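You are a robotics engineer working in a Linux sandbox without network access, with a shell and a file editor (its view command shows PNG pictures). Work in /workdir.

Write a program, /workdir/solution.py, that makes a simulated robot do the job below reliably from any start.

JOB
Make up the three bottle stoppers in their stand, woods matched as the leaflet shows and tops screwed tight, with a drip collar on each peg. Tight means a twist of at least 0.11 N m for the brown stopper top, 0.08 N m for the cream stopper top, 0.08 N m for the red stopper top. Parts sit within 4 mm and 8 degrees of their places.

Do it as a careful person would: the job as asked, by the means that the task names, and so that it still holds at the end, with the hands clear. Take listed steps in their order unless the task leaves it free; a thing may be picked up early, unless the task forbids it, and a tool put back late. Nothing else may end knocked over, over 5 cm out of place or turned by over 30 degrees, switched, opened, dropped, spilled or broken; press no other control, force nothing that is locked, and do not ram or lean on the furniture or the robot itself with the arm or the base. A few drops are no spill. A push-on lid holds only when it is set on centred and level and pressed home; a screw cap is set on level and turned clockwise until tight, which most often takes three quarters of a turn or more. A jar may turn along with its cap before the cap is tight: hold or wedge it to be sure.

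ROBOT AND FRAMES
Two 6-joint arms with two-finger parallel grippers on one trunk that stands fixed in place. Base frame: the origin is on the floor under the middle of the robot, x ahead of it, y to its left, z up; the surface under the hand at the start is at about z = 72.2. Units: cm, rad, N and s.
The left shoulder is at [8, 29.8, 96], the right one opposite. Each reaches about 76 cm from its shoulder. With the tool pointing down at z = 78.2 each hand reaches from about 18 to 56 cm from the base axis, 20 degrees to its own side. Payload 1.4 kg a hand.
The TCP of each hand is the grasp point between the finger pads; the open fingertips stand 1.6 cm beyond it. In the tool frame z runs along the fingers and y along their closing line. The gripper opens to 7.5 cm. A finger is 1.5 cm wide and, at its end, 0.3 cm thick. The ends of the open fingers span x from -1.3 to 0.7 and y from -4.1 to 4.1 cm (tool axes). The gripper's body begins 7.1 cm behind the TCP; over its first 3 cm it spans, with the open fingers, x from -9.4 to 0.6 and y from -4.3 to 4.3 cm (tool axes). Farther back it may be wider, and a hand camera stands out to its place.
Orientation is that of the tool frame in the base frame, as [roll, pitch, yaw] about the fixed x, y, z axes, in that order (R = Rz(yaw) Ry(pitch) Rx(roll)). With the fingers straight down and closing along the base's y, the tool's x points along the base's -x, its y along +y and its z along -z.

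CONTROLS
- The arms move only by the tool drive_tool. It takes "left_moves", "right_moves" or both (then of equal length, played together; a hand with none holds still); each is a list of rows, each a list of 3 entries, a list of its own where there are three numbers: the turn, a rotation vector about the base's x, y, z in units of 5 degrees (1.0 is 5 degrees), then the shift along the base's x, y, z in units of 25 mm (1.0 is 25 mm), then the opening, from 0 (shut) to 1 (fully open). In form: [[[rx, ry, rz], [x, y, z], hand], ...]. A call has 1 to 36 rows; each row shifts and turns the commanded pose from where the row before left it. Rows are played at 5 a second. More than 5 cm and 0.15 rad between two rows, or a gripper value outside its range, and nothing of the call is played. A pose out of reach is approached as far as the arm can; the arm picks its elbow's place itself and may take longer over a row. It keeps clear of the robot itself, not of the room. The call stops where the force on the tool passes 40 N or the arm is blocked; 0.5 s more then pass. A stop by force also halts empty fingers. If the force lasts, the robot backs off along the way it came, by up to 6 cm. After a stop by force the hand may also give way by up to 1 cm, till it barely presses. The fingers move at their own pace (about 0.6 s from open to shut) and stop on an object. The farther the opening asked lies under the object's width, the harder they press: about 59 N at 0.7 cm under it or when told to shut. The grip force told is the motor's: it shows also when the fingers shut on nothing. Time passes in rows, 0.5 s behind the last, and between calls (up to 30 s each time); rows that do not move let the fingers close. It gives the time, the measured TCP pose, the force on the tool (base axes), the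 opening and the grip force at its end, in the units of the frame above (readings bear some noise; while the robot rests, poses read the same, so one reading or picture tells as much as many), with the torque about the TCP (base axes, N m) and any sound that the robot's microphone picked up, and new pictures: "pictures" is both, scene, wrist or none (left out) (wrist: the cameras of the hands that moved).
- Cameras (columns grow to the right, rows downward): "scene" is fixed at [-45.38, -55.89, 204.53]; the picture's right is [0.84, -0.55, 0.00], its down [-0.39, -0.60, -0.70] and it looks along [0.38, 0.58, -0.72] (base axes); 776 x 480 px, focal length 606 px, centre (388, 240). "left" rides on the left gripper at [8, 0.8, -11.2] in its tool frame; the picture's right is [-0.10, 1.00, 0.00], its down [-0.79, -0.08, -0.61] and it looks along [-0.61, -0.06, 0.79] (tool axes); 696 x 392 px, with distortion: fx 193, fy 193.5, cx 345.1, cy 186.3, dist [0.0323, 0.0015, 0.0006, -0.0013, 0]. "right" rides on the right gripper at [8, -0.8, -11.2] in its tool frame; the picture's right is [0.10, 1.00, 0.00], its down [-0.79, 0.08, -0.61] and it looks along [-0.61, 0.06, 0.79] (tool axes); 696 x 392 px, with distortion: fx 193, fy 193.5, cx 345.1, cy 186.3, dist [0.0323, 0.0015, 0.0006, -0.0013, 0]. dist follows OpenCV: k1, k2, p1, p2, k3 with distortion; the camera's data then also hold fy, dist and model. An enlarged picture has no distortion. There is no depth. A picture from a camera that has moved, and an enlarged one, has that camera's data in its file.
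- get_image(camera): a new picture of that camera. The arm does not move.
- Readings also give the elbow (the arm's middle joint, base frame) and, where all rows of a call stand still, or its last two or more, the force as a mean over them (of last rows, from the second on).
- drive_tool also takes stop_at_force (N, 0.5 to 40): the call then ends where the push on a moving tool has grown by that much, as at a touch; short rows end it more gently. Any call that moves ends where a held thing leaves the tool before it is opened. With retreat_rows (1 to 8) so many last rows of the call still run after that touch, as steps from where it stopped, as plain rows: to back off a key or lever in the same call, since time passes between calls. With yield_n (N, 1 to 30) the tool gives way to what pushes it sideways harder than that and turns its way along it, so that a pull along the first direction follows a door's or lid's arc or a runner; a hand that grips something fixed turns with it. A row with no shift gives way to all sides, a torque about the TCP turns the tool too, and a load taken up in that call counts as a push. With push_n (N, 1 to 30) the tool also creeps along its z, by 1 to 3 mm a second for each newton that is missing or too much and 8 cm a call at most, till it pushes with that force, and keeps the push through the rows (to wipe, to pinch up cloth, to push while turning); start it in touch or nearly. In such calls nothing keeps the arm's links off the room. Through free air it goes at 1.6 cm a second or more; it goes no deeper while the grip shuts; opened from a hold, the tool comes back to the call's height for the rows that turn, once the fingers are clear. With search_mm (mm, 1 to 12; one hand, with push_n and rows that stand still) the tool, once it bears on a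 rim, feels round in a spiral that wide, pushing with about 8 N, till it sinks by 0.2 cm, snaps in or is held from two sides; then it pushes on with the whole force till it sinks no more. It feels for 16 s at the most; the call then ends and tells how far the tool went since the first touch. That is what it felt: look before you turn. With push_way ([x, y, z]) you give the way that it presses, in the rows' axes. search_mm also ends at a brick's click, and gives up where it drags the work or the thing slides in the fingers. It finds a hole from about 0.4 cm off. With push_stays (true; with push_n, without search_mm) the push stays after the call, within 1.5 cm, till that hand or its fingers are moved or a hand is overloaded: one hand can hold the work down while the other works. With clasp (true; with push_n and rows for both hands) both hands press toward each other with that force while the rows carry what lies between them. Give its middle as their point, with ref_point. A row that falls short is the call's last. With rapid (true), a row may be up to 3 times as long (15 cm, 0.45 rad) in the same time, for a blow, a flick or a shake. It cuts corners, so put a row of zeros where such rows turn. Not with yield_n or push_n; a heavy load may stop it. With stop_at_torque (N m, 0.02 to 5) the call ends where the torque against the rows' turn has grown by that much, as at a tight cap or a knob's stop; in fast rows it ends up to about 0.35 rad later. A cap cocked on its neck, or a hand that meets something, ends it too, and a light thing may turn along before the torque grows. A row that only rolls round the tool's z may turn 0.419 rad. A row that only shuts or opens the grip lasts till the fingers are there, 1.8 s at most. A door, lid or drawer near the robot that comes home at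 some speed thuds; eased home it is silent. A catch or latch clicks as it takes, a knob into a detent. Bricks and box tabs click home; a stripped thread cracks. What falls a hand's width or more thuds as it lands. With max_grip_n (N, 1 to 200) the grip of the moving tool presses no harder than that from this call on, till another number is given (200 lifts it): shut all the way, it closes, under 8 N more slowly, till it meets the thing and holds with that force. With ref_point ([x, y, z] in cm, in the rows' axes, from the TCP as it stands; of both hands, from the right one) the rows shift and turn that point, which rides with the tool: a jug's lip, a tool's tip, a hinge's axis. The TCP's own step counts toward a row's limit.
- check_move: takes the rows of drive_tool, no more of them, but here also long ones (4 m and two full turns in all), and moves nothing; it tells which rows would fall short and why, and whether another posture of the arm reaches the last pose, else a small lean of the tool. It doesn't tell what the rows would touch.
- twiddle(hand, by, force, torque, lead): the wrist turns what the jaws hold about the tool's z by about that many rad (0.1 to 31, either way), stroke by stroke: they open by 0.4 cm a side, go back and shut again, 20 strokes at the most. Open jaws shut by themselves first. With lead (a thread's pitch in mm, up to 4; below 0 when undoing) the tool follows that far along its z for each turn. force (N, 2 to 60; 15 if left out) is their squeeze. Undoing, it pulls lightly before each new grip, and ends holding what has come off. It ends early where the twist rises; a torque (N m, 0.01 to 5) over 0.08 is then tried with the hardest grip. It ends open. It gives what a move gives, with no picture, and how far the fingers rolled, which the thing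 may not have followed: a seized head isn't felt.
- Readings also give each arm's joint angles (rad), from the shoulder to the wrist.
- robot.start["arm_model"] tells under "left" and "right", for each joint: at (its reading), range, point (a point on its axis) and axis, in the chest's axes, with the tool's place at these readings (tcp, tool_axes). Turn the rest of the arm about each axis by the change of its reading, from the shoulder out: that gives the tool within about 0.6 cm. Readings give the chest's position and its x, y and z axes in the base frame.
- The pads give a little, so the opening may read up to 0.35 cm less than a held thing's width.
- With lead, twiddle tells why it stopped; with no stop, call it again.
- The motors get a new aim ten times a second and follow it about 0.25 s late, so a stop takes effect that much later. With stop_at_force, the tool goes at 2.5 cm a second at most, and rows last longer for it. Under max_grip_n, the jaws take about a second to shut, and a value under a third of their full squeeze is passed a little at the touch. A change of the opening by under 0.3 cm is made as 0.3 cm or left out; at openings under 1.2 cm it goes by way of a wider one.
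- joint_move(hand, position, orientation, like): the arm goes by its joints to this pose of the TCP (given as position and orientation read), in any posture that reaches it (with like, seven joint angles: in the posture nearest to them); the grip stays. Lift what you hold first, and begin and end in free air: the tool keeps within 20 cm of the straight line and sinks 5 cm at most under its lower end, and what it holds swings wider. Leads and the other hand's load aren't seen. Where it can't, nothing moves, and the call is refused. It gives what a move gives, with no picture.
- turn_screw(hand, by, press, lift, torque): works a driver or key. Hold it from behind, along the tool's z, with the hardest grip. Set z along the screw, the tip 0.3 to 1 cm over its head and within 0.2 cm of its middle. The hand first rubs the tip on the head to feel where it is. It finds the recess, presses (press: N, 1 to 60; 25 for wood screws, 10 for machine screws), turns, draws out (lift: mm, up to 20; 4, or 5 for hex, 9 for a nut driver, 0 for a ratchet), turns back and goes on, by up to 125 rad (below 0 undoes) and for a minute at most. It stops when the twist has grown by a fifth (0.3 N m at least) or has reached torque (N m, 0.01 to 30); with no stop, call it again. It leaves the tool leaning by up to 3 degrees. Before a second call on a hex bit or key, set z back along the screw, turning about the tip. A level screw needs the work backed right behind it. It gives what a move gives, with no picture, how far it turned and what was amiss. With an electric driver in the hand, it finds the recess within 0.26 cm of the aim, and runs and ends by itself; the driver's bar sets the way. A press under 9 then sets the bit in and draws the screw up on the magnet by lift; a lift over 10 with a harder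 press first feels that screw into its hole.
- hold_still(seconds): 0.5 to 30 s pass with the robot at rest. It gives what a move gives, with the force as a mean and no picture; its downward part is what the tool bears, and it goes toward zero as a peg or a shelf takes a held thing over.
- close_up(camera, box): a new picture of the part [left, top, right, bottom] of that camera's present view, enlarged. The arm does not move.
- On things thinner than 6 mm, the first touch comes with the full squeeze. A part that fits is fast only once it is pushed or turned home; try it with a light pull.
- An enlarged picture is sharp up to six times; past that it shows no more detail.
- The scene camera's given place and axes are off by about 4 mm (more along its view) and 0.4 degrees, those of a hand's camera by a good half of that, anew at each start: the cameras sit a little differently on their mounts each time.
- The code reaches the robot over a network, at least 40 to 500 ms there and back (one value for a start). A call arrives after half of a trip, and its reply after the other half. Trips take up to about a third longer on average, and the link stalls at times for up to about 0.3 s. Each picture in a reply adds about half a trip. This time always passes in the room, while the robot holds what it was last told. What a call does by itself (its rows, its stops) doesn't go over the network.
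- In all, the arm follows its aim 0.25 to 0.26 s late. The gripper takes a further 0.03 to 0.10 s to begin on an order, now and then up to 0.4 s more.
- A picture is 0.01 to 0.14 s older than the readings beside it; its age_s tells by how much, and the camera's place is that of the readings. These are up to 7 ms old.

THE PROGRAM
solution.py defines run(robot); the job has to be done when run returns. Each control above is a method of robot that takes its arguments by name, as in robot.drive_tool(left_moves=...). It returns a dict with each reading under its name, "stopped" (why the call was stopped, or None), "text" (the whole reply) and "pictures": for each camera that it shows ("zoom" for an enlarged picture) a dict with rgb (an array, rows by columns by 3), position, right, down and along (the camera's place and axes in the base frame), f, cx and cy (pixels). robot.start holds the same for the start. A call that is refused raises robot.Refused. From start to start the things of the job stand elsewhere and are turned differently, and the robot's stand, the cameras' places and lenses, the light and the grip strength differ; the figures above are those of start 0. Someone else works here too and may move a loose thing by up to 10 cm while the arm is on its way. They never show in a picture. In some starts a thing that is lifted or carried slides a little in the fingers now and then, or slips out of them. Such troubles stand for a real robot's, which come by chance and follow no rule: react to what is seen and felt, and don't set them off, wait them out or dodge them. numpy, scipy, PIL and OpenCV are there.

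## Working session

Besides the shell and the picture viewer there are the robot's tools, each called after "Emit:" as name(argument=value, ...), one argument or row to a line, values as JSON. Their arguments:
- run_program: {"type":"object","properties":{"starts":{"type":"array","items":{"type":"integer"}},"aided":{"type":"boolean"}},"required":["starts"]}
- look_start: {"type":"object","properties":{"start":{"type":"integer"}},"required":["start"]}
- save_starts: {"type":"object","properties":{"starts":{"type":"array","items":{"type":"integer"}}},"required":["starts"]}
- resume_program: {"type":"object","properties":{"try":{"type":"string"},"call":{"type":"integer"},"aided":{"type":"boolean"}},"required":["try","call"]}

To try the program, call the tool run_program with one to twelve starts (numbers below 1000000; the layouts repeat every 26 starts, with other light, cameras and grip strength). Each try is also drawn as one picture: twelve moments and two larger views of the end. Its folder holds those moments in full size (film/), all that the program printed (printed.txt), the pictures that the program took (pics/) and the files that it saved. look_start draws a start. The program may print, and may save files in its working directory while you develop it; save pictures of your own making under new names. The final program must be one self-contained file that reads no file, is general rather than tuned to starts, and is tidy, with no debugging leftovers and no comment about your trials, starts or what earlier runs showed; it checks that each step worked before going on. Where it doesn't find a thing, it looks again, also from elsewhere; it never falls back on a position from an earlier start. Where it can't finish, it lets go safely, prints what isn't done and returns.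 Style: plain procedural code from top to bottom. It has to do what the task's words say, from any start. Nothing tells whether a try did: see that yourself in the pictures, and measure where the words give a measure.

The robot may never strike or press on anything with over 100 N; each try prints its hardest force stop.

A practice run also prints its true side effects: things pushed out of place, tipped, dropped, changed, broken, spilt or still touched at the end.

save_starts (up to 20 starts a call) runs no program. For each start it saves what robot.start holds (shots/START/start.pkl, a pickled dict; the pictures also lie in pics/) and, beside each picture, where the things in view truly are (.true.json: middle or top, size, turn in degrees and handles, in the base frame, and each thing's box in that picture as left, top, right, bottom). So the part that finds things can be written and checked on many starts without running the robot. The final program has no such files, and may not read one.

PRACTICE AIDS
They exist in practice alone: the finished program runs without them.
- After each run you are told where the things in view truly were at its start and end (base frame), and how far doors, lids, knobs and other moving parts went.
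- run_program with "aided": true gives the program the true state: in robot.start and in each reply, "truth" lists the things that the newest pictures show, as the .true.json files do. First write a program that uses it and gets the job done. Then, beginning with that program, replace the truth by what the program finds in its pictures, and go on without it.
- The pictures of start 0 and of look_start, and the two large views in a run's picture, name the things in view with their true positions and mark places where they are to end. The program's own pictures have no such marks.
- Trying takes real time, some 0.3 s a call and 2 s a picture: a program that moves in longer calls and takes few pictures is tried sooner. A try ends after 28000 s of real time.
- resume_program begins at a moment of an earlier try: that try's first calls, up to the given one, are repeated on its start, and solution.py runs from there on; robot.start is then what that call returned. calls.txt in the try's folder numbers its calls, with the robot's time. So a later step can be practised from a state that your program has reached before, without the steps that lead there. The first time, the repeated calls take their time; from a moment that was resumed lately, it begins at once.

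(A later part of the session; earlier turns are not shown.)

```bash
cd /workdir && ls && wc -l src/*.py
```

```text
ba.py
brief.py
build.py
cands.pkl
core.py
dev.py
e1.py
e2.py
ed.py
errm.py
errm2.py
errm3.py
exp1.py
exp10.py
exp11.py
exp12.py
exp13.py
exp14.py
exp15.py
exp16.py
exp17.py
exp2.py
exp3.py
exp4.py
exp5.py
exp6.py
exp7.py
exp8.py
exp9.py
holds.pkl
ident.py
kin0.py
last.sh
lay.py
lays
lib0.py
mont.py
pics
pn.py
probeXY.pkl
runs
seg.sh
shots
solution.py
src
start0
t1.py
t10.py
t11.py
t12.py
t13.py
t14.py
t15.py
t16.py
t17.py
t18.py
t19.py
t2.py
t20.py
t21.py
t22.py
t3.py
t4.py
t5.py
t6.py
t7.py
t8.py
t9.py
track.pkl
track0.py
track2.pkl
truth0.py
v
vis0.py
   392 src/a_base.py
   308 src/b_vision.py
   146 src/c_parts.py
   247 src/c_search.py
   155 src/d_motion.py
   213 src/e_looking.py
   168 src/f_planning.py
   268 src/g_handling.py
   226 src/h_screwing.py
   180 src/i_job.py
  2303 total
```

```bash
cd /workdir && cat src/a_base.py src/b_vision.py
```

```text
"""Makes up three bottle stoppers in their stand and puts a drip collar on each peg.

Lengths are in cm. Unless said otherwise, places are in the board frame: its origin is the middle of the
parts board's top face, x points away from the robot, y to its left and z up. The hand cameras tie each
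arm to that frame: every picture of the board, rack and stand refines a model of the arm's errors.
"""
import itertools
import math

import cv2
import numpy as np
from scipy.spatial.transform import Rotation

UP = np.array([0.0, 0.0, 1.0])
SIDE = {'left': 1.0, 'right': -1.0}
OTHER = {'left': 'right', 'right': 'left'}

# The robot's joint ranges. The elbow stays short of straight, where the reckoned force is not to be trusted.
JOINT_LOW = np.array([-2.58, -1.53, 0.48, -1.535, 0.035, -2.059])
JOINT_HIGH = np.array([3.01, 2.05, 3.05, 1.535, 3.106, 2.059])
WRIST_TO_TCP = np.array([4.4, 0.0, 16.63])
POINTING_DOWN = np.diag([-1.0, 1.0, -1.0])
FULL_OPENING = 7.5
FULL_GRIP = 59
# In the base frame: the beam that bears the arms, and how thick a shoulder is.
BEAM = (np.array([-30.0, -43.0, 0.0]), np.array([16.0, 43.0, 85.5]))
SHOULDER_RADIUS = 5.5

# The furniture of the job.
BOARD_HEIGHT = 73.4
TABLE = -1.2
BOARD = (np.array([-16.0, -40.0, TABLE]), np.array([16.0, 40.0, 0.0]))
RACK = (np.array([-8.8, 20.7, 0.0]), np.array([8.8, 24.3, 4.0]))
STAND = (np.array([-4.0, -13.5, 0.0]), np.array([4.0, 13.5, 4.2]))
LEAFLET = (np.array([-0.2, -21.3, -0.6]), np.array([14.0, 21.3, 30.2]))
LEAFLET_LEAN = math.radians(29.4)
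HOLES = {'left': 5.8, 'middle': 0.0, 'right': -5.8}
PEGS = {'left': 11.0, 'right': -11.0}

# The leaflet's woods for each hole: the ring's, then the top's.
WOODS = {'left': ('cream', 'brown'), 'middle': ('red', 'cream'), 'right': ('brown', 'red')}
KIT = ([('cone', 'steel')] * 3 + [('ring', ring) for ring, _ in WOODS.values()]
       + [(top + ' top', top) for _, top in WOODS.values()] + [('collar', 'red')] * 2)

# The parts are solids of revolution: rows of radius and height, from the end that goes down.
BORE = [(0, 1.5), (0.4, 1.5), (0.4, 0)]
PROFILES = {
    'cone': [(0, 0), (0.23, 0), (0.95, 3.0), (1.0, 3.8), (1.24, 3.8), (1.24, 5.2), (0.39, 5.2), (0.39, 7.75),
             (0.3, 7.9), (0, 7.9)],
    'ring': [(0.44, 0), (1.58, 0), (1.58, 1.6), (0.44, 1.6)],
    'collar': [(1.62, 0), (2.38, 0), (2.38, 2.0), (1.62, 2.0)],
    'red top': BORE + [(1.29, 0), (1.33, 0.35), (1.52, 0.7), (1.65, 1.4), (1.7, 2.1), (1.69, 2.8), (1.56, 3.4),
                       (1.39, 3.7), (0, 3.7)],
    'brown top': BORE + [(1.29, 0), (1.28, 0.3), (1.13, 0.7), (1.17, 1.1), (1.39, 1.5), (1.7, 2.1), (1.79, 2.75),
                         (1.67, 3.35), (1.32, 3.9), (0.71, 4.29), (0, 4.4)],
    'cream top': BORE + [(1.3, 0), (1.555, 0.55), (1.69, 1.3), (1.7, 2.1), (1.58, 2.9), (1.345, 3.7), (1.01, 4.35),
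                         (0.58, 4.78), (0, 4.9)],
    'peg': [(0, 0), (1.5, 0), (1.5, 2.15), (1.3, 2.4), (0, 2.4)]}
# A stopper is a cone, a ring and a top in one; its top stands higher while it is loose.
TOP_HEIGHTS = {f'{state} {wood} stopper': (wood + ' top', height)
               for _, wood in WOODS.values() for state, height in (('loose', 7.2), ('tight', 6.8))}
PROFILES.update({shape: PROFILES['cone'][:6] + [(1.58, 5.2), (1.58, height)]
                 + [(r, z + height) for r, z in PROFILES[top][len(BORE):]] for shape, (top, height) in TOP_HEIGHTS.items()})
CONE_BANDS = (1.9, 2.0, 2.4, 2.5, 2.9, 3.0)

# For each kind of part: how high its foot is on its seat, and how high where it first meets the hole, stud or peg.
SEATED = {'cone': 0.4, 'ring': 5.6, 'top': 7.65, 'stopper': 0.4, 'collar': 4.2}
ENTRY = {'cone': 4.2, 'ring': 8.3, 'top': 8.3, 'stopper': 4.2, 'collar': 6.5}

world = {}
arms = {}


class Trouble(Exception):
    """A step did not work out; the caller looks again and tries anew."""


# ---------------------------------------------------------------- geometry

def unit(v):
    return v / (np.linalg.norm(v, axis=-1, keepdims=True) + 1e-12)


def rotation(vector):
    """The matrix of a rotation vector, or the matrices of rows of them."""
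    vector = np.array(vector, float)
    return cv2.Rodrigues(vector)[0] if vector.ndim == 1 else Rotation.from_rotvec(vector).as_matrix()


def rotation_vector(matrix):
    skew = np.array([matrix[2, 1] - matrix[1, 2], matrix[0, 2] - matrix[2, 0], matrix[1, 0] - matrix[0, 1]])
    if np.trace(matrix) < -0.99:
        return cv2.Rodrigues(np.array(matrix))[0].ravel()
    return unit(skew) * math.atan2(np.linalg.norm(skew), np.trace(matrix) - 1)


def about_axis(axis, angle):
    """The matrix (or matrices) of a turn about the x (0), y (1) or z (2) axis."""
    a, b = (axis + 1) % 3, (axis + 2) % 3
    matrix = np.zeros(np.shape(angle) + (3, 3))
    matrix[..., axis, axis] = 1
    matrix[..., a, a] = matrix[..., b, b] = np.cos(angle)
    matrix[..., b, a] = np.sin(angle)
    matrix[..., a, b] = -matrix[..., b, a]
    return matrix


def about_x(angle):
    return about_axis(0, angle)


def about_y(angle):
    return about_axis(1, angle)


def about_z(angle):
    return about_axis(2, angle)


def tool_axes(heading, lean):
    """Tool axes with a level closing line; the fingers lean from straight down toward the heading (degrees)."""
    return about_z(np.radians(heading)) @ about_y(-np.radians(lean)) @ POINTING_DOWN


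def direction(heading, tilt):
    """The unit vector that is tilted from straight up toward the heading (degrees)."""
    return about_z(np.radians(heading)) @ about_y(np.radians(tilt)) @ UP


def angle_between(a, b):
    return math.degrees(math.atan2(np.linalg.norm(np.cross(a, b)), np.dot(a, b)))


def swing(a, b):
    """The shortest rotation that takes direction a to direction b."""
    pivot = np.cross(a, b)
    if np.linalg.norm(pivot) < 1e-6:
        pivot = np.cross(a, [0.3, 0.9, 0.1])
    return rotation(unit(pivot) * math.radians(angle_between(a, b)))


def compose(a, b):
    """Pose b, given in frame a. A pose is a pair of a position and a matrix of axes, or of stacks of them."""
    return a[0] + (a[1] @ b[0][..., None])[..., 0], a[1] @ b[1]


def inverse(a):
    back = np.swapaxes(a[1], -1, -2)
    return -(back @ a[0][..., None])[..., 0], back


def shifted(pose, step):
    return pose[0] + step, pose[1]


def turned(pose, point, matrix):
    return point + matrix @ (pose[0] - point), matrix @ pose[1]


def difference(a, b):
    """The shift and the rotation vector that lead from pose a to pose b."""
    return np.r_[b[0] - a[0], rotation_vector(b[1] @ a[1].T)]


def nudged(pose, change):
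    return pose[0] + change[:3], rotation(change[3:6]) @ pose[1]


def doubt_along(axes, shifts, turns):
    """The covariance of a pose whose spreads are given along the axes."""
    both = np.kron(np.eye(2), axes)
    return both @ np.diag(np.square([*shifts, *turns])) @ both.T


def box_distance(points, box):
    out = np.maximum(box[0] - points, points - box[1])
    return np.linalg.norm(np.maximum(out, 0), axis=-1) + np.minimum(out.max(-1), 0)


def in_stand_axes(points):
    return (points - world['stand'][0]) @ world['stand'][1]


def surface_height(points, margin=0.0):
    """The height of the table, the board, the rack or the stand under each point."""
    height = np.full(points.shape[:-1], TABLE)
    for places, (low, high) in ((points, BOARD), (points, RACK), (in_stand_axes(points), STAND)):
        height[((places[..., :2] > low[:2] + margin) & (places[..., :2] < high[:2] - margin)).all(-1)] = high[2]
    return height


def furniture_distance(points):
    return np.min([points[..., 2] - TABLE, box_distance(points, BOARD), box_distance(points, RACK),
                   box_distance(in_stand_axes(points), STAND)], 0)


def on_stand(y, z):
    return compose(world['stand'], (np.array([0.0, y, z]), np.eye(3)))


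def kind(shape):
    return shape.split()[-1]


def seat_pose(shape, place):
    """The pose of a part at the left, middle or right place for its kind."""
    return on_stand((PEGS if shape == 'collar' else HOLES)[place], SEATED[kind(shape)])


def stack_at(place):
    """The parts that sit at a hole, from the bottom up."""
    stack = [part for part in world['parts'] if part['place'] == place and part['shape'] != 'collar']
    return sorted(stack, key=lambda part: SEATED[kind(part['shape'])])


# ---------------------------------------------------------------- the arms' kinematics and errors

def link_frames(hand, q, errors=None):
    """The frames from the arm's foot to its TCP; errors holds a small shift and turn ahead of each joint."""
    side, q = SIDE[hand], q.T
    links = [(about_z(-side * q[0]), (2, 0, 0)), (about_y(q[1]), (0, 0, 26.4)),
             (about_y(q[2] - math.pi / 2), (24.5, 0, 6)), (about_y(q[3] - math.pi / 2), (0, 0, -7.4)),
             (about_x(side * (q[4] - math.pi / 2)), (0, 0, 0)), (about_z(side * q[5]) @ POINTING_DOWN, WRIST_TO_TCP)]
    position, axes = np.array([6, 30 * side, 96.0]), np.eye(3)
    frames = []
    for i, (turn, offset) in enumerate(links):
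        if errors is not None:
            position, axes = position + axes @ errors[i, :3], axes @ rotation(errors[i, 3:])
        frames.append((position, axes))
        axes = axes @ turn
        position = position + axes @ offset
    return frames + [(position, axes)]


def solve_joints(hand, pose):
    """The joint angles for a pose (or many) as the motors read it; not numbers beyond the arm's length."""
    side = SIDE[hand]
    x, y, z = np.moveaxis(pose[0] - pose[1] @ WRIST_TO_TCP - (6, 30 * side, 96.0), -1, 0)
    swivel = np.arctan2(y, x)
    m = np.moveaxis(about_z(-swivel) @ pose[1] @ POINTING_DOWN, (-2, -1), (0, 1))
    pitch, yaw, roll = np.arctan2(m[0, 2], m[2, 2]), np.arcsin(np.clip(-m[1, 2], -1, 1)), np.arctan2(m[1, 0], m[1, 1])
    out, high = np.hypot(x, y) - 2 + 7.4 * np.sin(pitch), z + 7.4 * np.cos(pitch)
    forearm = math.hypot(24.5, 6)
    bend = (out ** 2 + high ** 2 - 26.4 ** 2 - forearm ** 2) / (2 * 26.4 * forearm)
    bend = np.arccos(np.where(np.abs(bend) <= 1, bend, np.nan))
    upper = np.arctan2(out, high) - np.arctan2(forearm * np.sin(bend), 26.4 + forearm * np.cos(bend))
    elbow = bend + math.atan2(6, 24.5)
    return np.stack([-side * swivel, upper, elbow, pitch + math.pi - upper - elbow,
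                     side * yaw + math.pi / 2, side * roll], -1)


def joint_room(q):
    """How far the joints are from their ends. A nearly straight elbow gains little reach, so its room counts half."""
    return np.nan_to_num(np.minimum((q - JOINT_LOW) * (1, 1, 0.5, 1, 1, 1), JOINT_HIGH - q).min(-1), nan=-1.0)


def correction(hand, q):
    """The pose that takes what the motors read at these angles to the true place in the board frame."""
    return compose(link_frames(hand, q, arms[hand]['errors'])[-1], inverse(link_frames(hand, q)[-1]))


def shoulder(hand):
    return np.array([6, 30 * SIDE[hand], 96.0]) + arms[hand]['errors'][0, :3]


def in_base_frame(hand, points):
    return (points - shoulder(hand)) @ rotation(arms[hand]['errors'][0, 3:]) + (6, 30 * SIDE[hand], 96.0)


def body_distance(points):
    """How far points are from the robot's beam and shoulders."""
    points = in_base_frame('left', points)
    x, y, z = np.moveaxis(points, -1, 0)
    to_shoulder = np.hypot(np.hypot(x - 6, np.abs(y) - 30), np.maximum(z - 96, 0)) - SHOULDER_RADIUS
    return np.minimum(box_distance(points, BEAM), to_shoulder)


def rough_joints(hand, pose):
    """The joint angles that bring the TCP about to a true pose (or many), heeding the chief errors only."""
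    errors = arms[hand]['errors']
    q = solve_joints(hand, (in_base_frame(hand, pose[0]), rotation(-errors[0, 3:]) @ pose[1]))
    return q - (0, errors[1, 4], errors[2, 4], errors[3, 4], SIDE[hand] * errors[4, 3], SIDE[hand] * errors[5, 5])


def reach(hand, pose):
    """The joint angles and the reading that bring the TCP truly to a pose."""
    q = rough_joints(hand, pose)
    for _ in range(3):
        reading = compose(inverse(correction(hand, q if np.isfinite(q).all() else arms[hand]['q'])), pose)
        q = solve_joints(hand, reading)
    return q, reading


def tool_pose(hand):
    return compose(correction(hand, arms[hand]['q']), arms[hand]['reading'])


def expected_eye(hand, q, given):
    """The true pose of a hand camera whose given pose was read at q, and how it depends on the errors."""
    errors = arms[hand]['errors']
    frames = link_frames(hand, q, errors)
    position, axes = compose(frames[-1], compose(inverse(link_frames(hand, q)[-1]), given))
    tool = frames[-1][1]
    position, axes = position + tool @ errors[6, :3], rotation(tool @ errors[6, 3:]) @ axes
    slopes = np.zeros((6, 7, 6))
    for i, (origin, frame) in enumerate(frames[:-1] + [(position, tool)]):
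        slopes[:3, i, :3] = frame if i else np.eye(3)
        slopes[:3, i, 3:] = np.cross(frame.T, position - origin).T
        slopes[3:, i, 3:] = frame
    return (position, axes), slopes.reshape(6, 42)


def calibrate(hand):
    """Fits the arm's errors to the camera poses that were measured so far; later ones count for more."""
    arm = arms[hand]
    spread = np.tile([0.12, 0.12, 0.12, 0.008, 0.008, 0.008], (7, 1))
    spread[0] = arm['foot_spread']
    spread[3, 4], spread[4, 3], spread[5, 5], spread[5, 2] = 0.06, 0.04, 0.07, 0.4
    spread[6] = *arm['mount_spread'], 0.005, 0.005, 0.005
    mean = np.zeros((7, 6))
    mean[0] = arm['foot']
    mean[6, :3] = arm['mount']
    for _ in range(3 if len(arm['sightings']) < 8 else 1):
        matrix = np.diag(spread.ravel() ** -2.0)
        vector = matrix @ (mean - arm['errors']).ravel()
        for age, (q, given, seen, information) in enumerate(arm['sightings'][::-1]):
            eye, slopes = expected_eye(hand, q, given)
            noise = np.diag([0.03 ** 2] * 3 + [0.0012 ** 2] * 3) * (1 + age / 6)
            weight = np.linalg.inv(np.linalg.inv(information) + noise)
            miss = difference(eye, seen)
            weight /= 1 + (miss @ weight @ miss) / 40 * (len(arm['sightings']) >= 8)
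            matrix += slopes.T @ weight @ slopes
            vector += slopes.T @ weight @ miss
        arm['doubt'] = np.linalg.inv(matrix)
        arm['errors'] = arm['errors'] + (arm['doubt'] @ vector).reshape(7, 6)


# ---------------------------------------------------------------- talking to the robot

def take_readings(reply):
    for hand, arm in arms.items():
        if hand + '_position' in reply:
            roll, pitch, yaw = reply[hand + '_orientation']
            arm['reading'] = np.array(reply[hand + '_position'], float), about_z(yaw) @ about_y(pitch) @ about_x(roll)
            arm['q'] = np.delete(np.array(reply[hand + '_joint angles'], float), 2)
            arm['width'] = reply[hand + '_width']


def call(control, **arguments):
    try:
        reply = getattr(world['robot'], control)(**arguments)
    except world['robot'].Refused as refusal:
        raise Trouble(f'{control} was refused: {refusal}') from refusal
    take_readings(reply)
    dev_call(control, arguments, reply)  #dev
< truncated lines 356-401 >
...n'], float), u @ v),
                jpg=cv2.imencode('.jpg', picture['rgb'], [cv2.IMWRITE_JPEG_QUALITY, 97])[1],  #dev
                focal=np.array([picture['f'], picture.get('fy', picture['f'])]),
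                centre=np.array([picture['cx'], picture['cy']]), lens=np.array(picture.get('dist', [0.0] * 5)),
                smooth=np.uint16(cv2.GaussianBlur(picture['rgb'] * SHADES, (0, 0), 0.8)),
                blocked=np.zeros(picture['rgb'].shape[:2], np.uint8), enlarged=False)


def softened(view, blur):
    return cv2.GaussianBlur(view['smooth'] / SHADES, (0, 0), blur)


def bend_rays(view, x, y):
    k1, k2, p1, p2 = view['lens'][:4]
    r2 = x * x + y * y
    gain = 1 + k1 * r2 + k2 * r2 * r2
    return x * gain + 2 * p1 * x * y + p2 * (r2 + 2 * x * x), y * gain + p1 * (r2 + 2 * y * y) + 2 * p2 * x * y


def project(view, points, eye=None):
    position, axes = eye or view['eye']
    local = (points - position) @ axes
    depth = np.maximum(local[..., 2], 0.25 * np.linalg.norm(local, axis=-1))
    return np.stack(bend_rays(view, local[..., 0] / depth, local[..., 1] / depth), -1) * view['focal'] + view['centre']


def rays(view, pixels):
    goal = (pixels - view['centre']) / view['focal']
    flat = goal.copy()
    for _ in range(12):
        flat += 0.7 * (goal - np.stack(bend_rays(view, flat[..., 0], flat[..., 1]), -1))
    return unit(np.concatenate([flat, np.ones_like(flat[..., :1])], -1) @ view['eye'][1].T)


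def sample(image, pixels):
    flat = pixels.reshape(-1, 2).astype(np.float32)
    rows = np.resize(flat, (len(flat) // 512 + 1, 512, 2)) if len(flat) else np.zeros((1, 512, 2), np.float32)
    values = cv2.remap(image, rows[..., 0], rows[..., 1], cv2.INTER_LINEAR, borderMode=cv2.BORDER_REPLICATE)
    return values.reshape(-1, *image.shape[2:])[:len(flat)].reshape(*pixels.shape[:-1], *image.shape[2:])


def colours_at(view, pixels):
    return sample(view['smooth'], pixels) / SHADES


def in_frame(view, pixels):
    high, wide = view['blocked'].shape
    inside = (pixels > 3).all(-1) & (pixels < (wide - 4, high - 4)).all(-1)
    return inside & (sample(view['blocked'], pixels) == 0)


def in_picture(view, points):
    return in_frame(view, project(view, points))


def behind_box(origin, points, box):
    with np.errstate(divide='ignore', invalid='ignore'):
        a, b = (box[0] + 0.05 - origin) / (points - origin), (box[1] - 0.05 - origin) / (points - origin)
    enter, leave = np.minimum(a, b).max(-1), np.maximum(a, b).min(-1)
    return (enter < leave) & (enter < 0.995) & (leave > 0)


def in_sight(view, points):
    """Which points the picture shows, with the hand, the board, the rack and the stand in the way."""
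    origin = view['eye'][0]
    hidden = behind_box(origin, points, RACK) | behind_box(origin, points, BOARD)
    return in_picture(view, points) & ~hidden & ~behind_box(in_stand_axes(origin), in_stand_axes(points), STAND)


def hand_view(hand, picture):
    """A hand camera's picture, placed by the arm's model, with the pixels that the gripper covers marked."""
    view = make_view(picture)
    arm = arms[hand]
    view.update(hand=hand, q=arm['q'], given=view['eye'], width=arm['width'], reading=arm['reading'],
                tool=tool_pose(hand))
    view['eye'] = expected_eye(hand, arm['q'], view['given'])[0]
    half = arm['width'] / 2
    solids = [list(itertools.product((1.6, -9.4), (-6.3, 6.3), (-5.7, -9.0))),
              list(itertools.product((1.0, -8.0), (-4.5, 4.5), (-9.0, -14.0)))]
    for side in (-1, 1):
        solids.append([(x, side * (half + out), z) for x, z, thick in
                       ((0.9, 1.8, 0.5), (-0.7, 1.8, 0.5), (0.9, -4.5, 2.6), (0.9, -6.0, 2.6), (-9.4, -4.2, 1.0))
                       for out in (-0.05, thick)])
    for corners in solids:
        pixels = project(view, view['tool'][0] + np.array(corners) @ view['tool'][1].T)
        cv2.fillConvexPoly(view['blocked'], cv2.convexHull(np.round(pixels).astype(np.int32)), 255)
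    return view


def unmasked(view):
    """The view for a thing that lies between the fingers."""
    return dict(view, blocked=np.zeros_like(view['blocked']))


def photograph(hand):
    """A picture that is taken once the arm has come to rest."""
    for _ in range(5):
        before = arms[hand]['reading']
        picture = call('get_image', camera=hand)['pictures'][hand]
        if np.linalg.norm(difference(before, arms[hand]['reading']) * (1, 1, 1, 20, 20, 20)) < 0.08:
            break
        dev_log('  drift', difference(before, arms[hand]['reading']) * (1, 1, 1, 20, 20, 20), 'q3', arms[hand]['q'][2])  #dev
        call('hold_still', seconds=1.0)
    return hand_view(hand, picture)


def board_grey(view):
    if 'grey' not in view:
        points = np.array([(x, y, 0.0) for x in np.arange(-15, 15.1, 1.5) for y in np.arange(-39, 39.1, 1.5)])
        seen = colours_at(view, project(view, points[in_sight(view, points)]))
        view['grey'] = np.median(seen, 0) if len(seen) > 40 else None
    return view['grey']


def close_up(view, point, radius):
    """An enlarged picture round a point, taken from where the view was taken."""
    size = np.array(view['blocked'].shape[::-1], float)
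    half = size / size[1] * np.clip(1.15 * radius * view['focal'][0] / np.linalg.norm(point - view['eye'][0])
                                    / (unit(point - view['eye'][0]) @ view['eye'][1][:, 2]) ** 2, size[1] / 12, size[1] / 3)
    centre = np.clip(project(view, point), half, size - half)
    box = [int(round(v)) for v in (*(centre - half), *(centre + half))]
    zoom = hand_view(view['hand'], call('close_up', camera=view['hand'], box=box)['pictures']['zoom'])
    return dict(zoom, grey=board_grey(view), enlarged=True)


# ---------------------------------------------------------------- edges

def edge_normals(view, points, tangents):
    pixels = project(view, points)
    along = unit(project(view, points + 0.02 * tangents) - pixels)
    return pixels, np.stack([along[:, 1], -along[:, 0]], -1)


def find_edges(view, pixels, normals, span):
    """How far along each normal the likeliest edge lies within span pixels, and how strong it is."""
    offsets = np.arange(-math.ceil(span) - 1, math.ceil(span) + 1.1, 0.5)
    along = np.stack([-normals[:, 1], normals[:, 0]], -1)[:, None]
    line = pixels[:, None] + offsets[None, :, None] * normals[:, None]
    profile = sum(colours_at(view, line + k * along) for k in (-1.5, 0, 1.5)) / 3
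    steep = np.linalg.norm(profile[:, 2:] - profile[:, :-2], axis=2) * 100 / (50 + profile[:, 1:-1].mean(2))
    before, here, after = steep[:, :-2], steep[:, 1:-1], steep[:, 2:]
    offsets = offsets[2:-2]
    merit = np.minimum(here, 25) * (here >= before) * (here > after) * np.exp(-(offsets / span) ** 2)
    pick = np.arange(len(pixels)), merit.argmax(1)
    finer = 0.25 * (before[pick] - after[pick]) / np.minimum(before[pick] - 2 * here[pick] + after[pick], -1e-6)
    return offsets[pick[1]] + np.clip(finer, -0.5, 0.5), here[pick] * (merit[pick] > 0)


def robust_step(slopes, offsets, trust, scale, stiffness, pull):
    """The change that moves a model onto its edges, heeding strays little, and what the edges tell of it."""
    change = np.zeros(len(pull))
    for _ in range(5):
        weight = trust / (1 + ((offsets - slopes @ change) / scale) ** 2)
        information = slopes.T @ (slopes * weight[:, None])
        change = np.linalg.solve(information + stiffness, slopes.T @ (weight * offsets) + stiffness @ pull)
    return change, information, offsets - slopes @ change


def box_edges(box, step, with_foot=False):
    """Rows of point, tangent and the two faces' normals along the edges of a box."""
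    rows = []
    for axis, ends in itertools.product(range(3), itertools.product((0, 1), repeat=2)):
        across = [i for i in range(3) if i != axis]
        if across[1] == 2 and ends[1] == 0 and not with_foot:
            continue
        count = max(1, int((box[1][axis] - box[0][axis]) / step))
        for share in (np.arange(count) + 0.5) / count:
            point = box[0] + share * (box[1] - box[0])
            point[across] = [box[end][i] for i, end in zip(across, ends)]
            rows.append(np.r_[point, np.eye(3)[axis], np.ravel([np.eye(3)[i] * (2 * e - 1) for i, e in zip(across, ends)])])
    return np.array(rows)


def hole_edges(centre, radius):
    return np.array([np.r_[centre + radius * direction(a, 90), direction(a + 90, 90), UP, UP] for a in range(0, 360, 24)])


BOARD_EDGES = np.vstack([box_edges(BOARD, 1.0), box_edges(RACK, 0.8)]
                        + [hole_edges(np.array([x, 22.5, 4.0]), 0.98) for x in (-7, 0, 7)])
STAND_EDGES = np.vstack([box_edges(STAND, 0.6)] + [hole_edges(np.array([0, y, 4.2]), 0.95) for y in HOLES.values()])


def placed_edges(edges, pose):
    edges = (edges.reshape(-1, 3) @ pose[1].T).reshape(-1, 12)
    edges[:, :3] += pose[0]
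    return edges


def furniture_edges():
    return np.vstack([BOARD_EDGES, placed_edges(STAND_EDGES, world['stand'])])


def visible_edges(view, edges):
    back = unit(view['eye'][0] - edges[:, :3])
    facing = np.maximum((back * edges[:, 6:9]).sum(1), (back * edges[:, 9:]).sum(1))
    return edges[(facing > 0.05) & in_sight(view, edges[:, :3])]


def track(view, furniture, spans, expected, doubt):
    """Moves the view's eye till the furniture's edges fit the picture; tells the number and share of those met."""
    stiffness = np.linalg.inv(doubt)
    for span in spans:
        edges = visible_edges(view, furniture)
        if len(edges) < 25:
            return 0, 0.0, None
        pixels, normals = edge_normals(view, edges[:, :3], edges[:, 3:6])
        offsets, strength = find_edges(view, pixels, normals, span)
        moved = project(view, edges[:, :3], nudged_eyes(view['eye'], 1e-4 * np.eye(6)))
        slopes = ((moved - pixels) * normals).sum(2).T / 1e-4
        change, information, rest = robust_step(slopes, offsets, 1.0 * (strength > 4), 0.17 * span, stiffness,
                                                difference(view['eye'], expected))
        view['eye'] = nudged(view['eye'], change)
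    met = (strength > 4) & (np.abs(rest) < 0.7)
    return met.sum(), met.mean(), information + np.diag([0.1] * 3 + [10] * 3)


def nudged_eyes(eye, changes):
    return eye[0] + changes[:, None, :3], rotation(changes[:, 3:]) @ eye[1]


def best_changes(view, changes, blur, count):
    """Those changes of the camera's pose that lay the furniture's edges on the strongest gradients."""
    soft = softened(view, blur) * blur
    free = cv2.erode(np.uint8(view['blocked'] == 0), np.ones((5, 5), np.uint8), borderValue=0)[..., None]
    edges = furniture_edges()[::2]
    eyes = nudged_eyes(view['eye'], changes)
    pixels = project(view, edges[:, :3], eyes)
    along = unit(project(view, edges[:, :3] + 0.02 * edges[:, 3:6], eyes) - pixels)
    across = (sample(cv2.Sobel(soft, -1, 1, 0) * free, pixels) * along[..., 1:]
              - sample(cv2.Sobel(soft, -1, 0, 1) * free, pixels) * along[..., :1])
    back = eyes[0] - edges[:, :3]
    front = np.maximum((back * edges[:, 6:9]).sum(2), (back * edges[:, 9:]).sum(2)) > 0
    scores = (np.minimum(np.linalg.norm(across, axis=2), 120) * front).sum(1)
    return changes[np.argsort(scores)[::-1][:count]]


def scatter(doubt, count):
    """Changes that cover a covariance, the first of them zero."""
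    draws = np.random.default_rng(0).standard_normal((count, len(doubt)))
    draws[0] = 0
    return draws @ np.linalg.cholesky(doubt).T


def sight(view):
    """Measures where a hand's picture was taken from and refines the arm's model with it."""
    hand = view['hand']
    expected, slopes = expected_eye(hand, view['q'], view['given'])
    doubt = slopes @ arms[hand]['doubt'] @ slopes.T + np.diag([0.12 ** 2] * 3 + [0.005 ** 2] * 3)
    blur = np.sqrt(np.trace(doubt[:3, :3]) + 400 * np.trace(doubt[3:, 3:]))
    view['eye'] = expected
    starts, spans = np.zeros((1, 6)), (5, 3, 2, 2)
    if blur > 0.6:
        starts, spans = scatter(doubt, 800), (12, 8, 8, 6, 5, 4, 3, 2, 2)
        if blur > 8:
            shifts = [np.r_[x, y, 0, 0, 0, yaw] for x in np.arange(-16, 16.1, 2) for y in np.arange(-20, 20.1, 2)
                      for yaw in (-0.1, 0, 0.1)]
            leans = scatter(np.diag([0.5, 0.5, 0.5, 0.04, 0.04, 0.04]) ** 2, 60)
            leans[:, :3] += np.cross(leans[:, 3:], [0, 0, expected[0][2]] - 0.7 * expected[0][2] * expected[1][:, 2] * (1, 1, 0))
            starts = (best_changes(view, np.array(shifts), 6, 50)[:, None] + leans).reshape(-1, 6)
        starts = np.vstack([np.zeros(6), best_changes(view, starts, 3, 4 if blur <= 8 else 10)])
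    trials = []
    for start in starts:
        view['eye'] = nudged(expected, start)
        trials.append((*track(view, furniture_edges(), spans, expected, doubt), view['eye']))
    count, share, information, seen = max(trials, key=lambda trial: trial[0] * trial[1])
    miss = difference(expected, seen)
    good = count > (120 if blur > 2 else 40) and share > 0.6 and miss @ np.linalg.solve(doubt, miss) < 30
    dev_log('sight', hand, good, round(blur, 2), count, round(share, 2), miss * [1, 1, 1, 57, 57, 57], miss @ np.linalg.solve(doubt, miss))  #dev
    if good:
        arms[hand]['sightings'] = arms[hand]['sightings'][-59:] + [(view['q'], view['given'], seen, information)]
        calibrate(hand)
    view['eye'] = expected_eye(hand, view['q'], view['given'])[0]
    view['tool'] = compose(correction(hand, view['q']), view['reading'])
    return good


def measure_mount(hand, views):
    """Finds how the camera sits on the hand from the dark fingertips, against the brightest of the pictures."""
    bright = np.max([view['smooth'].max(2) for view in views], 0) / SHADES
    view = views[0]
    eye = compose(inverse(view['reading']), view['given'])
    tips = np.array([[0.65, side * (view['width'] / 2 + 0.17), 1.57] for side in (-1, 1)])
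    seen = []
    for pixel in project(view, tips, eye):
        patch = sample(bright, pixel + np.stack(np.meshgrid(np.arange(-18, 18, 0.25), np.arange(-14, 22, 0.25)), -1))
        low, high = np.percentile(patch, (3, 60))
        labels = cv2.connectedComponents(np.uint8(patch < (low + high) / 2))[1]
        rows, columns = np.nonzero((labels > 0) & np.isin(labels, labels[-1]))
        if high < low + 40 or len(rows) == 0 or rows.min() == 0:
            return
        seen.append(pixel + (columns[rows < rows.min() + 12].mean() / 4 - 18, rows.min() / 4 - 14))
    mount = np.zeros(3)
    for _ in range(3):
        pixels = project(view, tips, shifted(eye, mount))
        slopes = np.array([(project(view, tips, shifted(eye, mount + 0.01 * e)) - pixels).ravel() / 0.01 for e in np.eye(3)])
        mount += np.linalg.lstsq(slopes.T, (seen - pixels).ravel(), rcond=None)[0]
    dev_log('mount', hand, mount, (seen - pixels).ravel(), arms[hand]['errors'][6, :3])  #dev
    if np.linalg.norm(mount) < 1.0:
        arms[hand].update(mount=mount, mount_spread=np.full(3, 0.04))
        calibrate(hand)
```

```bash
cd /workdir && sed -n 352,392p src/a_base.py; sed -n 1,10p src/b_vision.py; cat src/c_parts.py
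```

```text
    except world['robot'].Refused as refusal:
        raise Trouble(f'{control} was refused: {refusal}') from refusal
    take_readings(reply)
    dev_call(control, arguments, reply)  #dev
    return reply


def begin(robot):
    world.clear()
    world.update(robot=robot, stand=(np.array([6.0, 0.0, 0.0]), np.eye(3)), leaflet=None, surveys=0, failed=[], grasp=None,
                 parts=[dict(shape=shape, wood=wood, pose=None, place=None, sure=True) for shape, wood in KIT])
    for hand in SIDE:
        arms[hand] = dict(errors=np.zeros((7, 6)), sightings=[], mount=np.zeros(3), mount_spread=np.full(3, 0.25),
                          foot=np.array([-47, 0, -BOARD_HEIGHT, 0, 0, 0]), opening=FULL_OPENING, held=None,
                          foot_spread=np.array([20, 20, 0.7, 0.008, 0.008, 0.1]))
        calibrate(hand)
    take_readings(robot.start)
    for arm in arms.values():
        arm['aim'] = arm['reading']


def drive(hand, readings, pace=1.0, rests=1, **options):
    """Drives the aim through poses given as readings; tells the reply of the last call."""
    arm = arms[hand]
    share = float(np.clip(arm['opening'] / FULL_OPENING, 0, 1))
    stops = [arm['aim']] + list(readings)
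    legs = [difference(a, b) for a, b in zip(stops, stops[1:])]
    marks = np.cumsum([0] + [max(np.linalg.norm(leg[:3]) / 3.8, np.linalg.norm(leg[3:]) / 0.14, 1e-6) / pace for leg in legs])
    aims = stops[:1]
    for mark in np.linspace(0, marks[-1], math.ceil(marks[-1]) + 1)[1:]:
        i = min(np.searchsorted(marks, mark), len(legs)) - 1
        aims.append(nudged(stops[i], legs[i] * (mark - marks[i]) / (marks[i + 1] - marks[i])))
    steps = [difference(a, b) for a, b in zip(aims, aims[1:])] + [np.zeros(6)] * rests
    rows = [[(s[3:] / math.radians(5)).tolist(), (s[:3] / 2.5).tolist(), share] for s in steps]
    for first in range(0, len(rows), 36):
        reply = call('drive_tool', pictures='none', **{hand + '_moves': rows[first:first + 36]}, **options)
        if reply['stopped']:
            arm['aim'] = arm['reading']
            raise Trouble(f"the {hand} arm was stopped: {reply['stopped']}")
    arm['aim'] = aims[-1]
    return reply
# ---------------------------------------------------------------- cameras

# Smoothed pictures are kept as whole numbers, with so many steps to a grey level.
SHADES = np.float32(64)


def make_view(picture):
    u, _, v = np.linalg.svd(np.array([picture['right'], picture['down'], picture['along']], float).T)
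    return dict(eye=(np.array(picture['position'], float), u @ v),
                jpg=cv2.imencode('.jpg', picture['rgb'], [cv2.IMWRITE_JPEG_QUALITY, 97])[1],  #dev
# ---------------------------------------------------------------- the look of a part

def distance_table(profile):
    """The distance to a solid of revolution, by height (from -8) and radius, in steps of a millimetre."""
    corners = np.float32(np.add(profile, (0, 8)))
    return np.array([[-cv2.pointPolygonTest(corners, (r / 10, z / 10), True) for r in range(90)] for z in range(240)])


def outline_table(profile, bands):
    """Where a solid may show edges: rows of radius, height and normals along its sides, and round its rims."""
    corners = np.array(profile, float)
    steps = np.roll(corners, -1, 0) - corners
    normals = unit(steps[:, ::-1] * (1, -1))
    sides, rims = [], []
    for corner, step, before, after in zip(corners, steps, np.roll(normals, 1, 0), normals):
        count = round(np.linalg.norm(step) / 0.3) if after[0] > 0.15 else 0
        sides += [(*corner + step * (i + 0.5) / count, *after, way) for i in range(count) for way in (-1, 1)]
        circles = [(corner, before, before @ after < 0.8)] if corner[0] > 0 else []
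        circles += [(corner + step * (z - corner[1]) / step[1], after, True) for z in bands if 0 < z - corner[1] < step[1]]
        for place, normal, sharp in circles:
            count = round(place[0] * 2 * math.pi / 0.33)
            rims += [(*place, *normal, *after, sharp, 2 * math.pi * (i + 0.5) / count) for i in range(count)]
    return np.array(sides), np.array(rims)


DISTANCES = {shape: distance_table(profile) for shape, profile in PROFILES.items()}
OUTLINES = {shape: outline_table(profile, CONE_BANDS if kind(shape) in ('cone', 'stopper') else ())
            for shape, profile in PROFILES.items()}


def local_distance(points, shape):
    rows = np.clip(np.rint(points[..., 2] * 10) + 80, 0, 239).astype(int)
    radius = np.hypot(points[..., 0], points[..., 1])
    return DISTANCES[shape][rows, np.minimum(np.rint(radius * 10), 89).astype(int)] + np.maximum(radius - 8.9, 0)


def part_distance(points, shape, pose):
    return local_distance((points - pose[0]) @ pose[1], shape)


def length(shape):
    return max(z for _, z in PROFILES[shape])


def middle(shape, pose):
    return pose[0] + pose[1][..., 2] * length(shape) / 2


def reversed_pose(shape, pose):
    return compose(pose, (length(shape) * UP, about_x(math.pi)))


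def round_axis(radius, height, angle):
    return np.stack(np.broadcast_arrays(radius * np.cos(angle), radius * np.sin(angle), height), -1)


def skin(shape):
    """Points all round a part, in its own frame."""
    return np.vstack([round_axis(r, z, np.arange(12) * math.pi / 6) for r, z in PROFILES[shape] if r > 0])


def outline(shape, pose, origin):
    """The points and tangents of a part's edges as seen from origin, and which of them it does not hide itself."""
    sides, rims = OUTLINES[shape]
    eye = ((origin - pose[0])[..., None, :] @ pose[1])
    far, bearing, high = np.hypot(eye[..., 0], eye[..., 1]) + 1e-6, np.arctan2(eye[..., 1], eye[..., 0]), eye[..., 2]
    r, z, out, up, way = sides.T
    graze = (out * r + up * (z - high)) / (out * far)
    angle = bearing + way * np.arccos(np.clip(graze, -1, 1))
    points, tangents, shown = [round_axis(r, z, angle)], [round_axis(-up, out, angle)], [np.abs(graze) < 1]
    r, z, out, up, next_out, next_up, sharp, angle = rims.T
    one, two = [a * (far * np.cos(angle) - r) + b * (high - z) > 0 for a, b in ((out, up), (next_out, next_up))]
    points.append(round_axis(r, z, bearing + angle))
    tangents.append(round_axis(1, 0, bearing + angle + math.pi / 2))
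    shown.append((one != two) | (one & (sharp > 0)))
    points, shown = np.concatenate(points, -2), np.concatenate(shown, -1)
    back = unit(eye - points)
    for step in (0.25, 0.5, 0.9, 1.4, 2.0, 2.7, 3.5, 4.5, 5.5):
        shown &= local_distance(points + step * back, shape) > -0.06
    axes = np.swapaxes(pose[1], -1, -2)
    return pose[0][..., None, :] + points @ axes, np.concatenate(tangents, -2) @ axes, shown


def hidden_by(others, points, origin):
    """Which points lie behind any of the other things, given as shape and pose."""
    hidden = np.zeros(len(points), bool)
    back = unit(origin - points)
    for shape, pose in others:
        nearest = ((middle(shape, pose) - points) * back).sum(1)
        steps = np.maximum(nearest[:, None] + np.arange(-4, 4.1, 0.4), 0.3)
        hidden |= (part_distance(points[:, None] + steps[..., None] * back[:, None], shape, pose) < 0.03).any(1)
    return hidden


def fit_edges(edges_of, pose, views, doubt, spans):
    """Moves a thing from its expected pose till its edges fit the pictures, searching so many cm to either side.

    Each of several pictures may be a little off. Tells the pose, the share of edges met and their number.
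    """
    expected, slips = pose, np.zeros((len(views), 3))
    stiffness = np.eye(6 + slips.size) / (0.07 if len(views) > 1 else 1e-3) ** 2
    stiffness[:6, :6] = np.linalg.inv(doubt)
    share, count = 0.0, 0
    for span in spans:
        slopes, rows = [], []
        for i, view in enumerate(views):
            points, tangents = edges_of(shifted(pose, slips[i]), view)
            if len(points) < 8:
                continue
            pixels, normals = edge_normals(view, points, tangents)
            across = ((project(view, points + 1e-3 * np.eye(3)[:, None]) - pixels) * normals).sum(2).T / 1e-3
            scale = np.linalg.norm(across, axis=1)
            offsets, strength = find_edges(view, pixels, normals, max(span * np.median(scale), 1.5))
            noise = np.hypot(0.4, 0.012 * scale)
            slopes.append(np.c_[across, np.cross(points - pose[0], across), np.kron(np.eye(len(views))[i], across)]
                          / noise[:, None])
            rows.append(np.c_[offsets / noise, np.clip(strength / 6 - 0.3, 0, 1), np.maximum(span * scale, 1.5) / noise])
        if not rows:
            break
        offsets, trust, width = np.vstack(rows).T
        change, _, rest = robust_step(np.vstack(slopes), offsets, 0.3 * trust, 0.3 * width, stiffness,
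                                      np.r_[difference(pose, expected), -slips.ravel()])
        pose, slips = nudged(pose, change), slips + change[6:].reshape(-1, 3)
        share, count = (trust * np.exp(-(rest / 2) ** 2)).mean(), len(rest)
    return pose, share, count


def fit_part(shape, pose, views, doubt, spans=(0.5, 0.5, 0.4, 0.3, 0.25, 0.2, 0.15, 0.15), others=()):
    """Fits a part to the pictures; the doubt is about its middle, and the others may hide some of it."""
    to_foot = -length(shape) / 2 * UP, np.eye(3)
    others = [other for other in others if np.linalg.norm(other[1][0] - pose[0]) < 12]

    def edges_of(centre, view):
        points, tangents, shown = outline(shape, compose(centre, to_foot), view['eye'][0])
        shown &= in_sight(view, points) & ~hidden_by(others, points, view['eye'][0])
        return points[shown], tangents[shown]

    centre, share, count = fit_edges(edges_of, (middle(shape, pose), pose[1]), views, doubt, spans)
    return compose(centre, to_foot), share, count


def fit_round_about(shape, pose, views, doubt, others=()):
    """Fits a part from its pose and from beside it, since a shine or a shadow may catch a single fit."""
    strays = [np.zeros(3)] + [0.45 * direction(heading, 90) for heading in range(0, 360, 90)]
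    fits = [fit_part(shape, shifted(pose, stray), views, doubt, others=others) for stray in strays]
    return max(fits, key=lambda fit: fit[1] + 0.05 * (fit is fits[0]))
```

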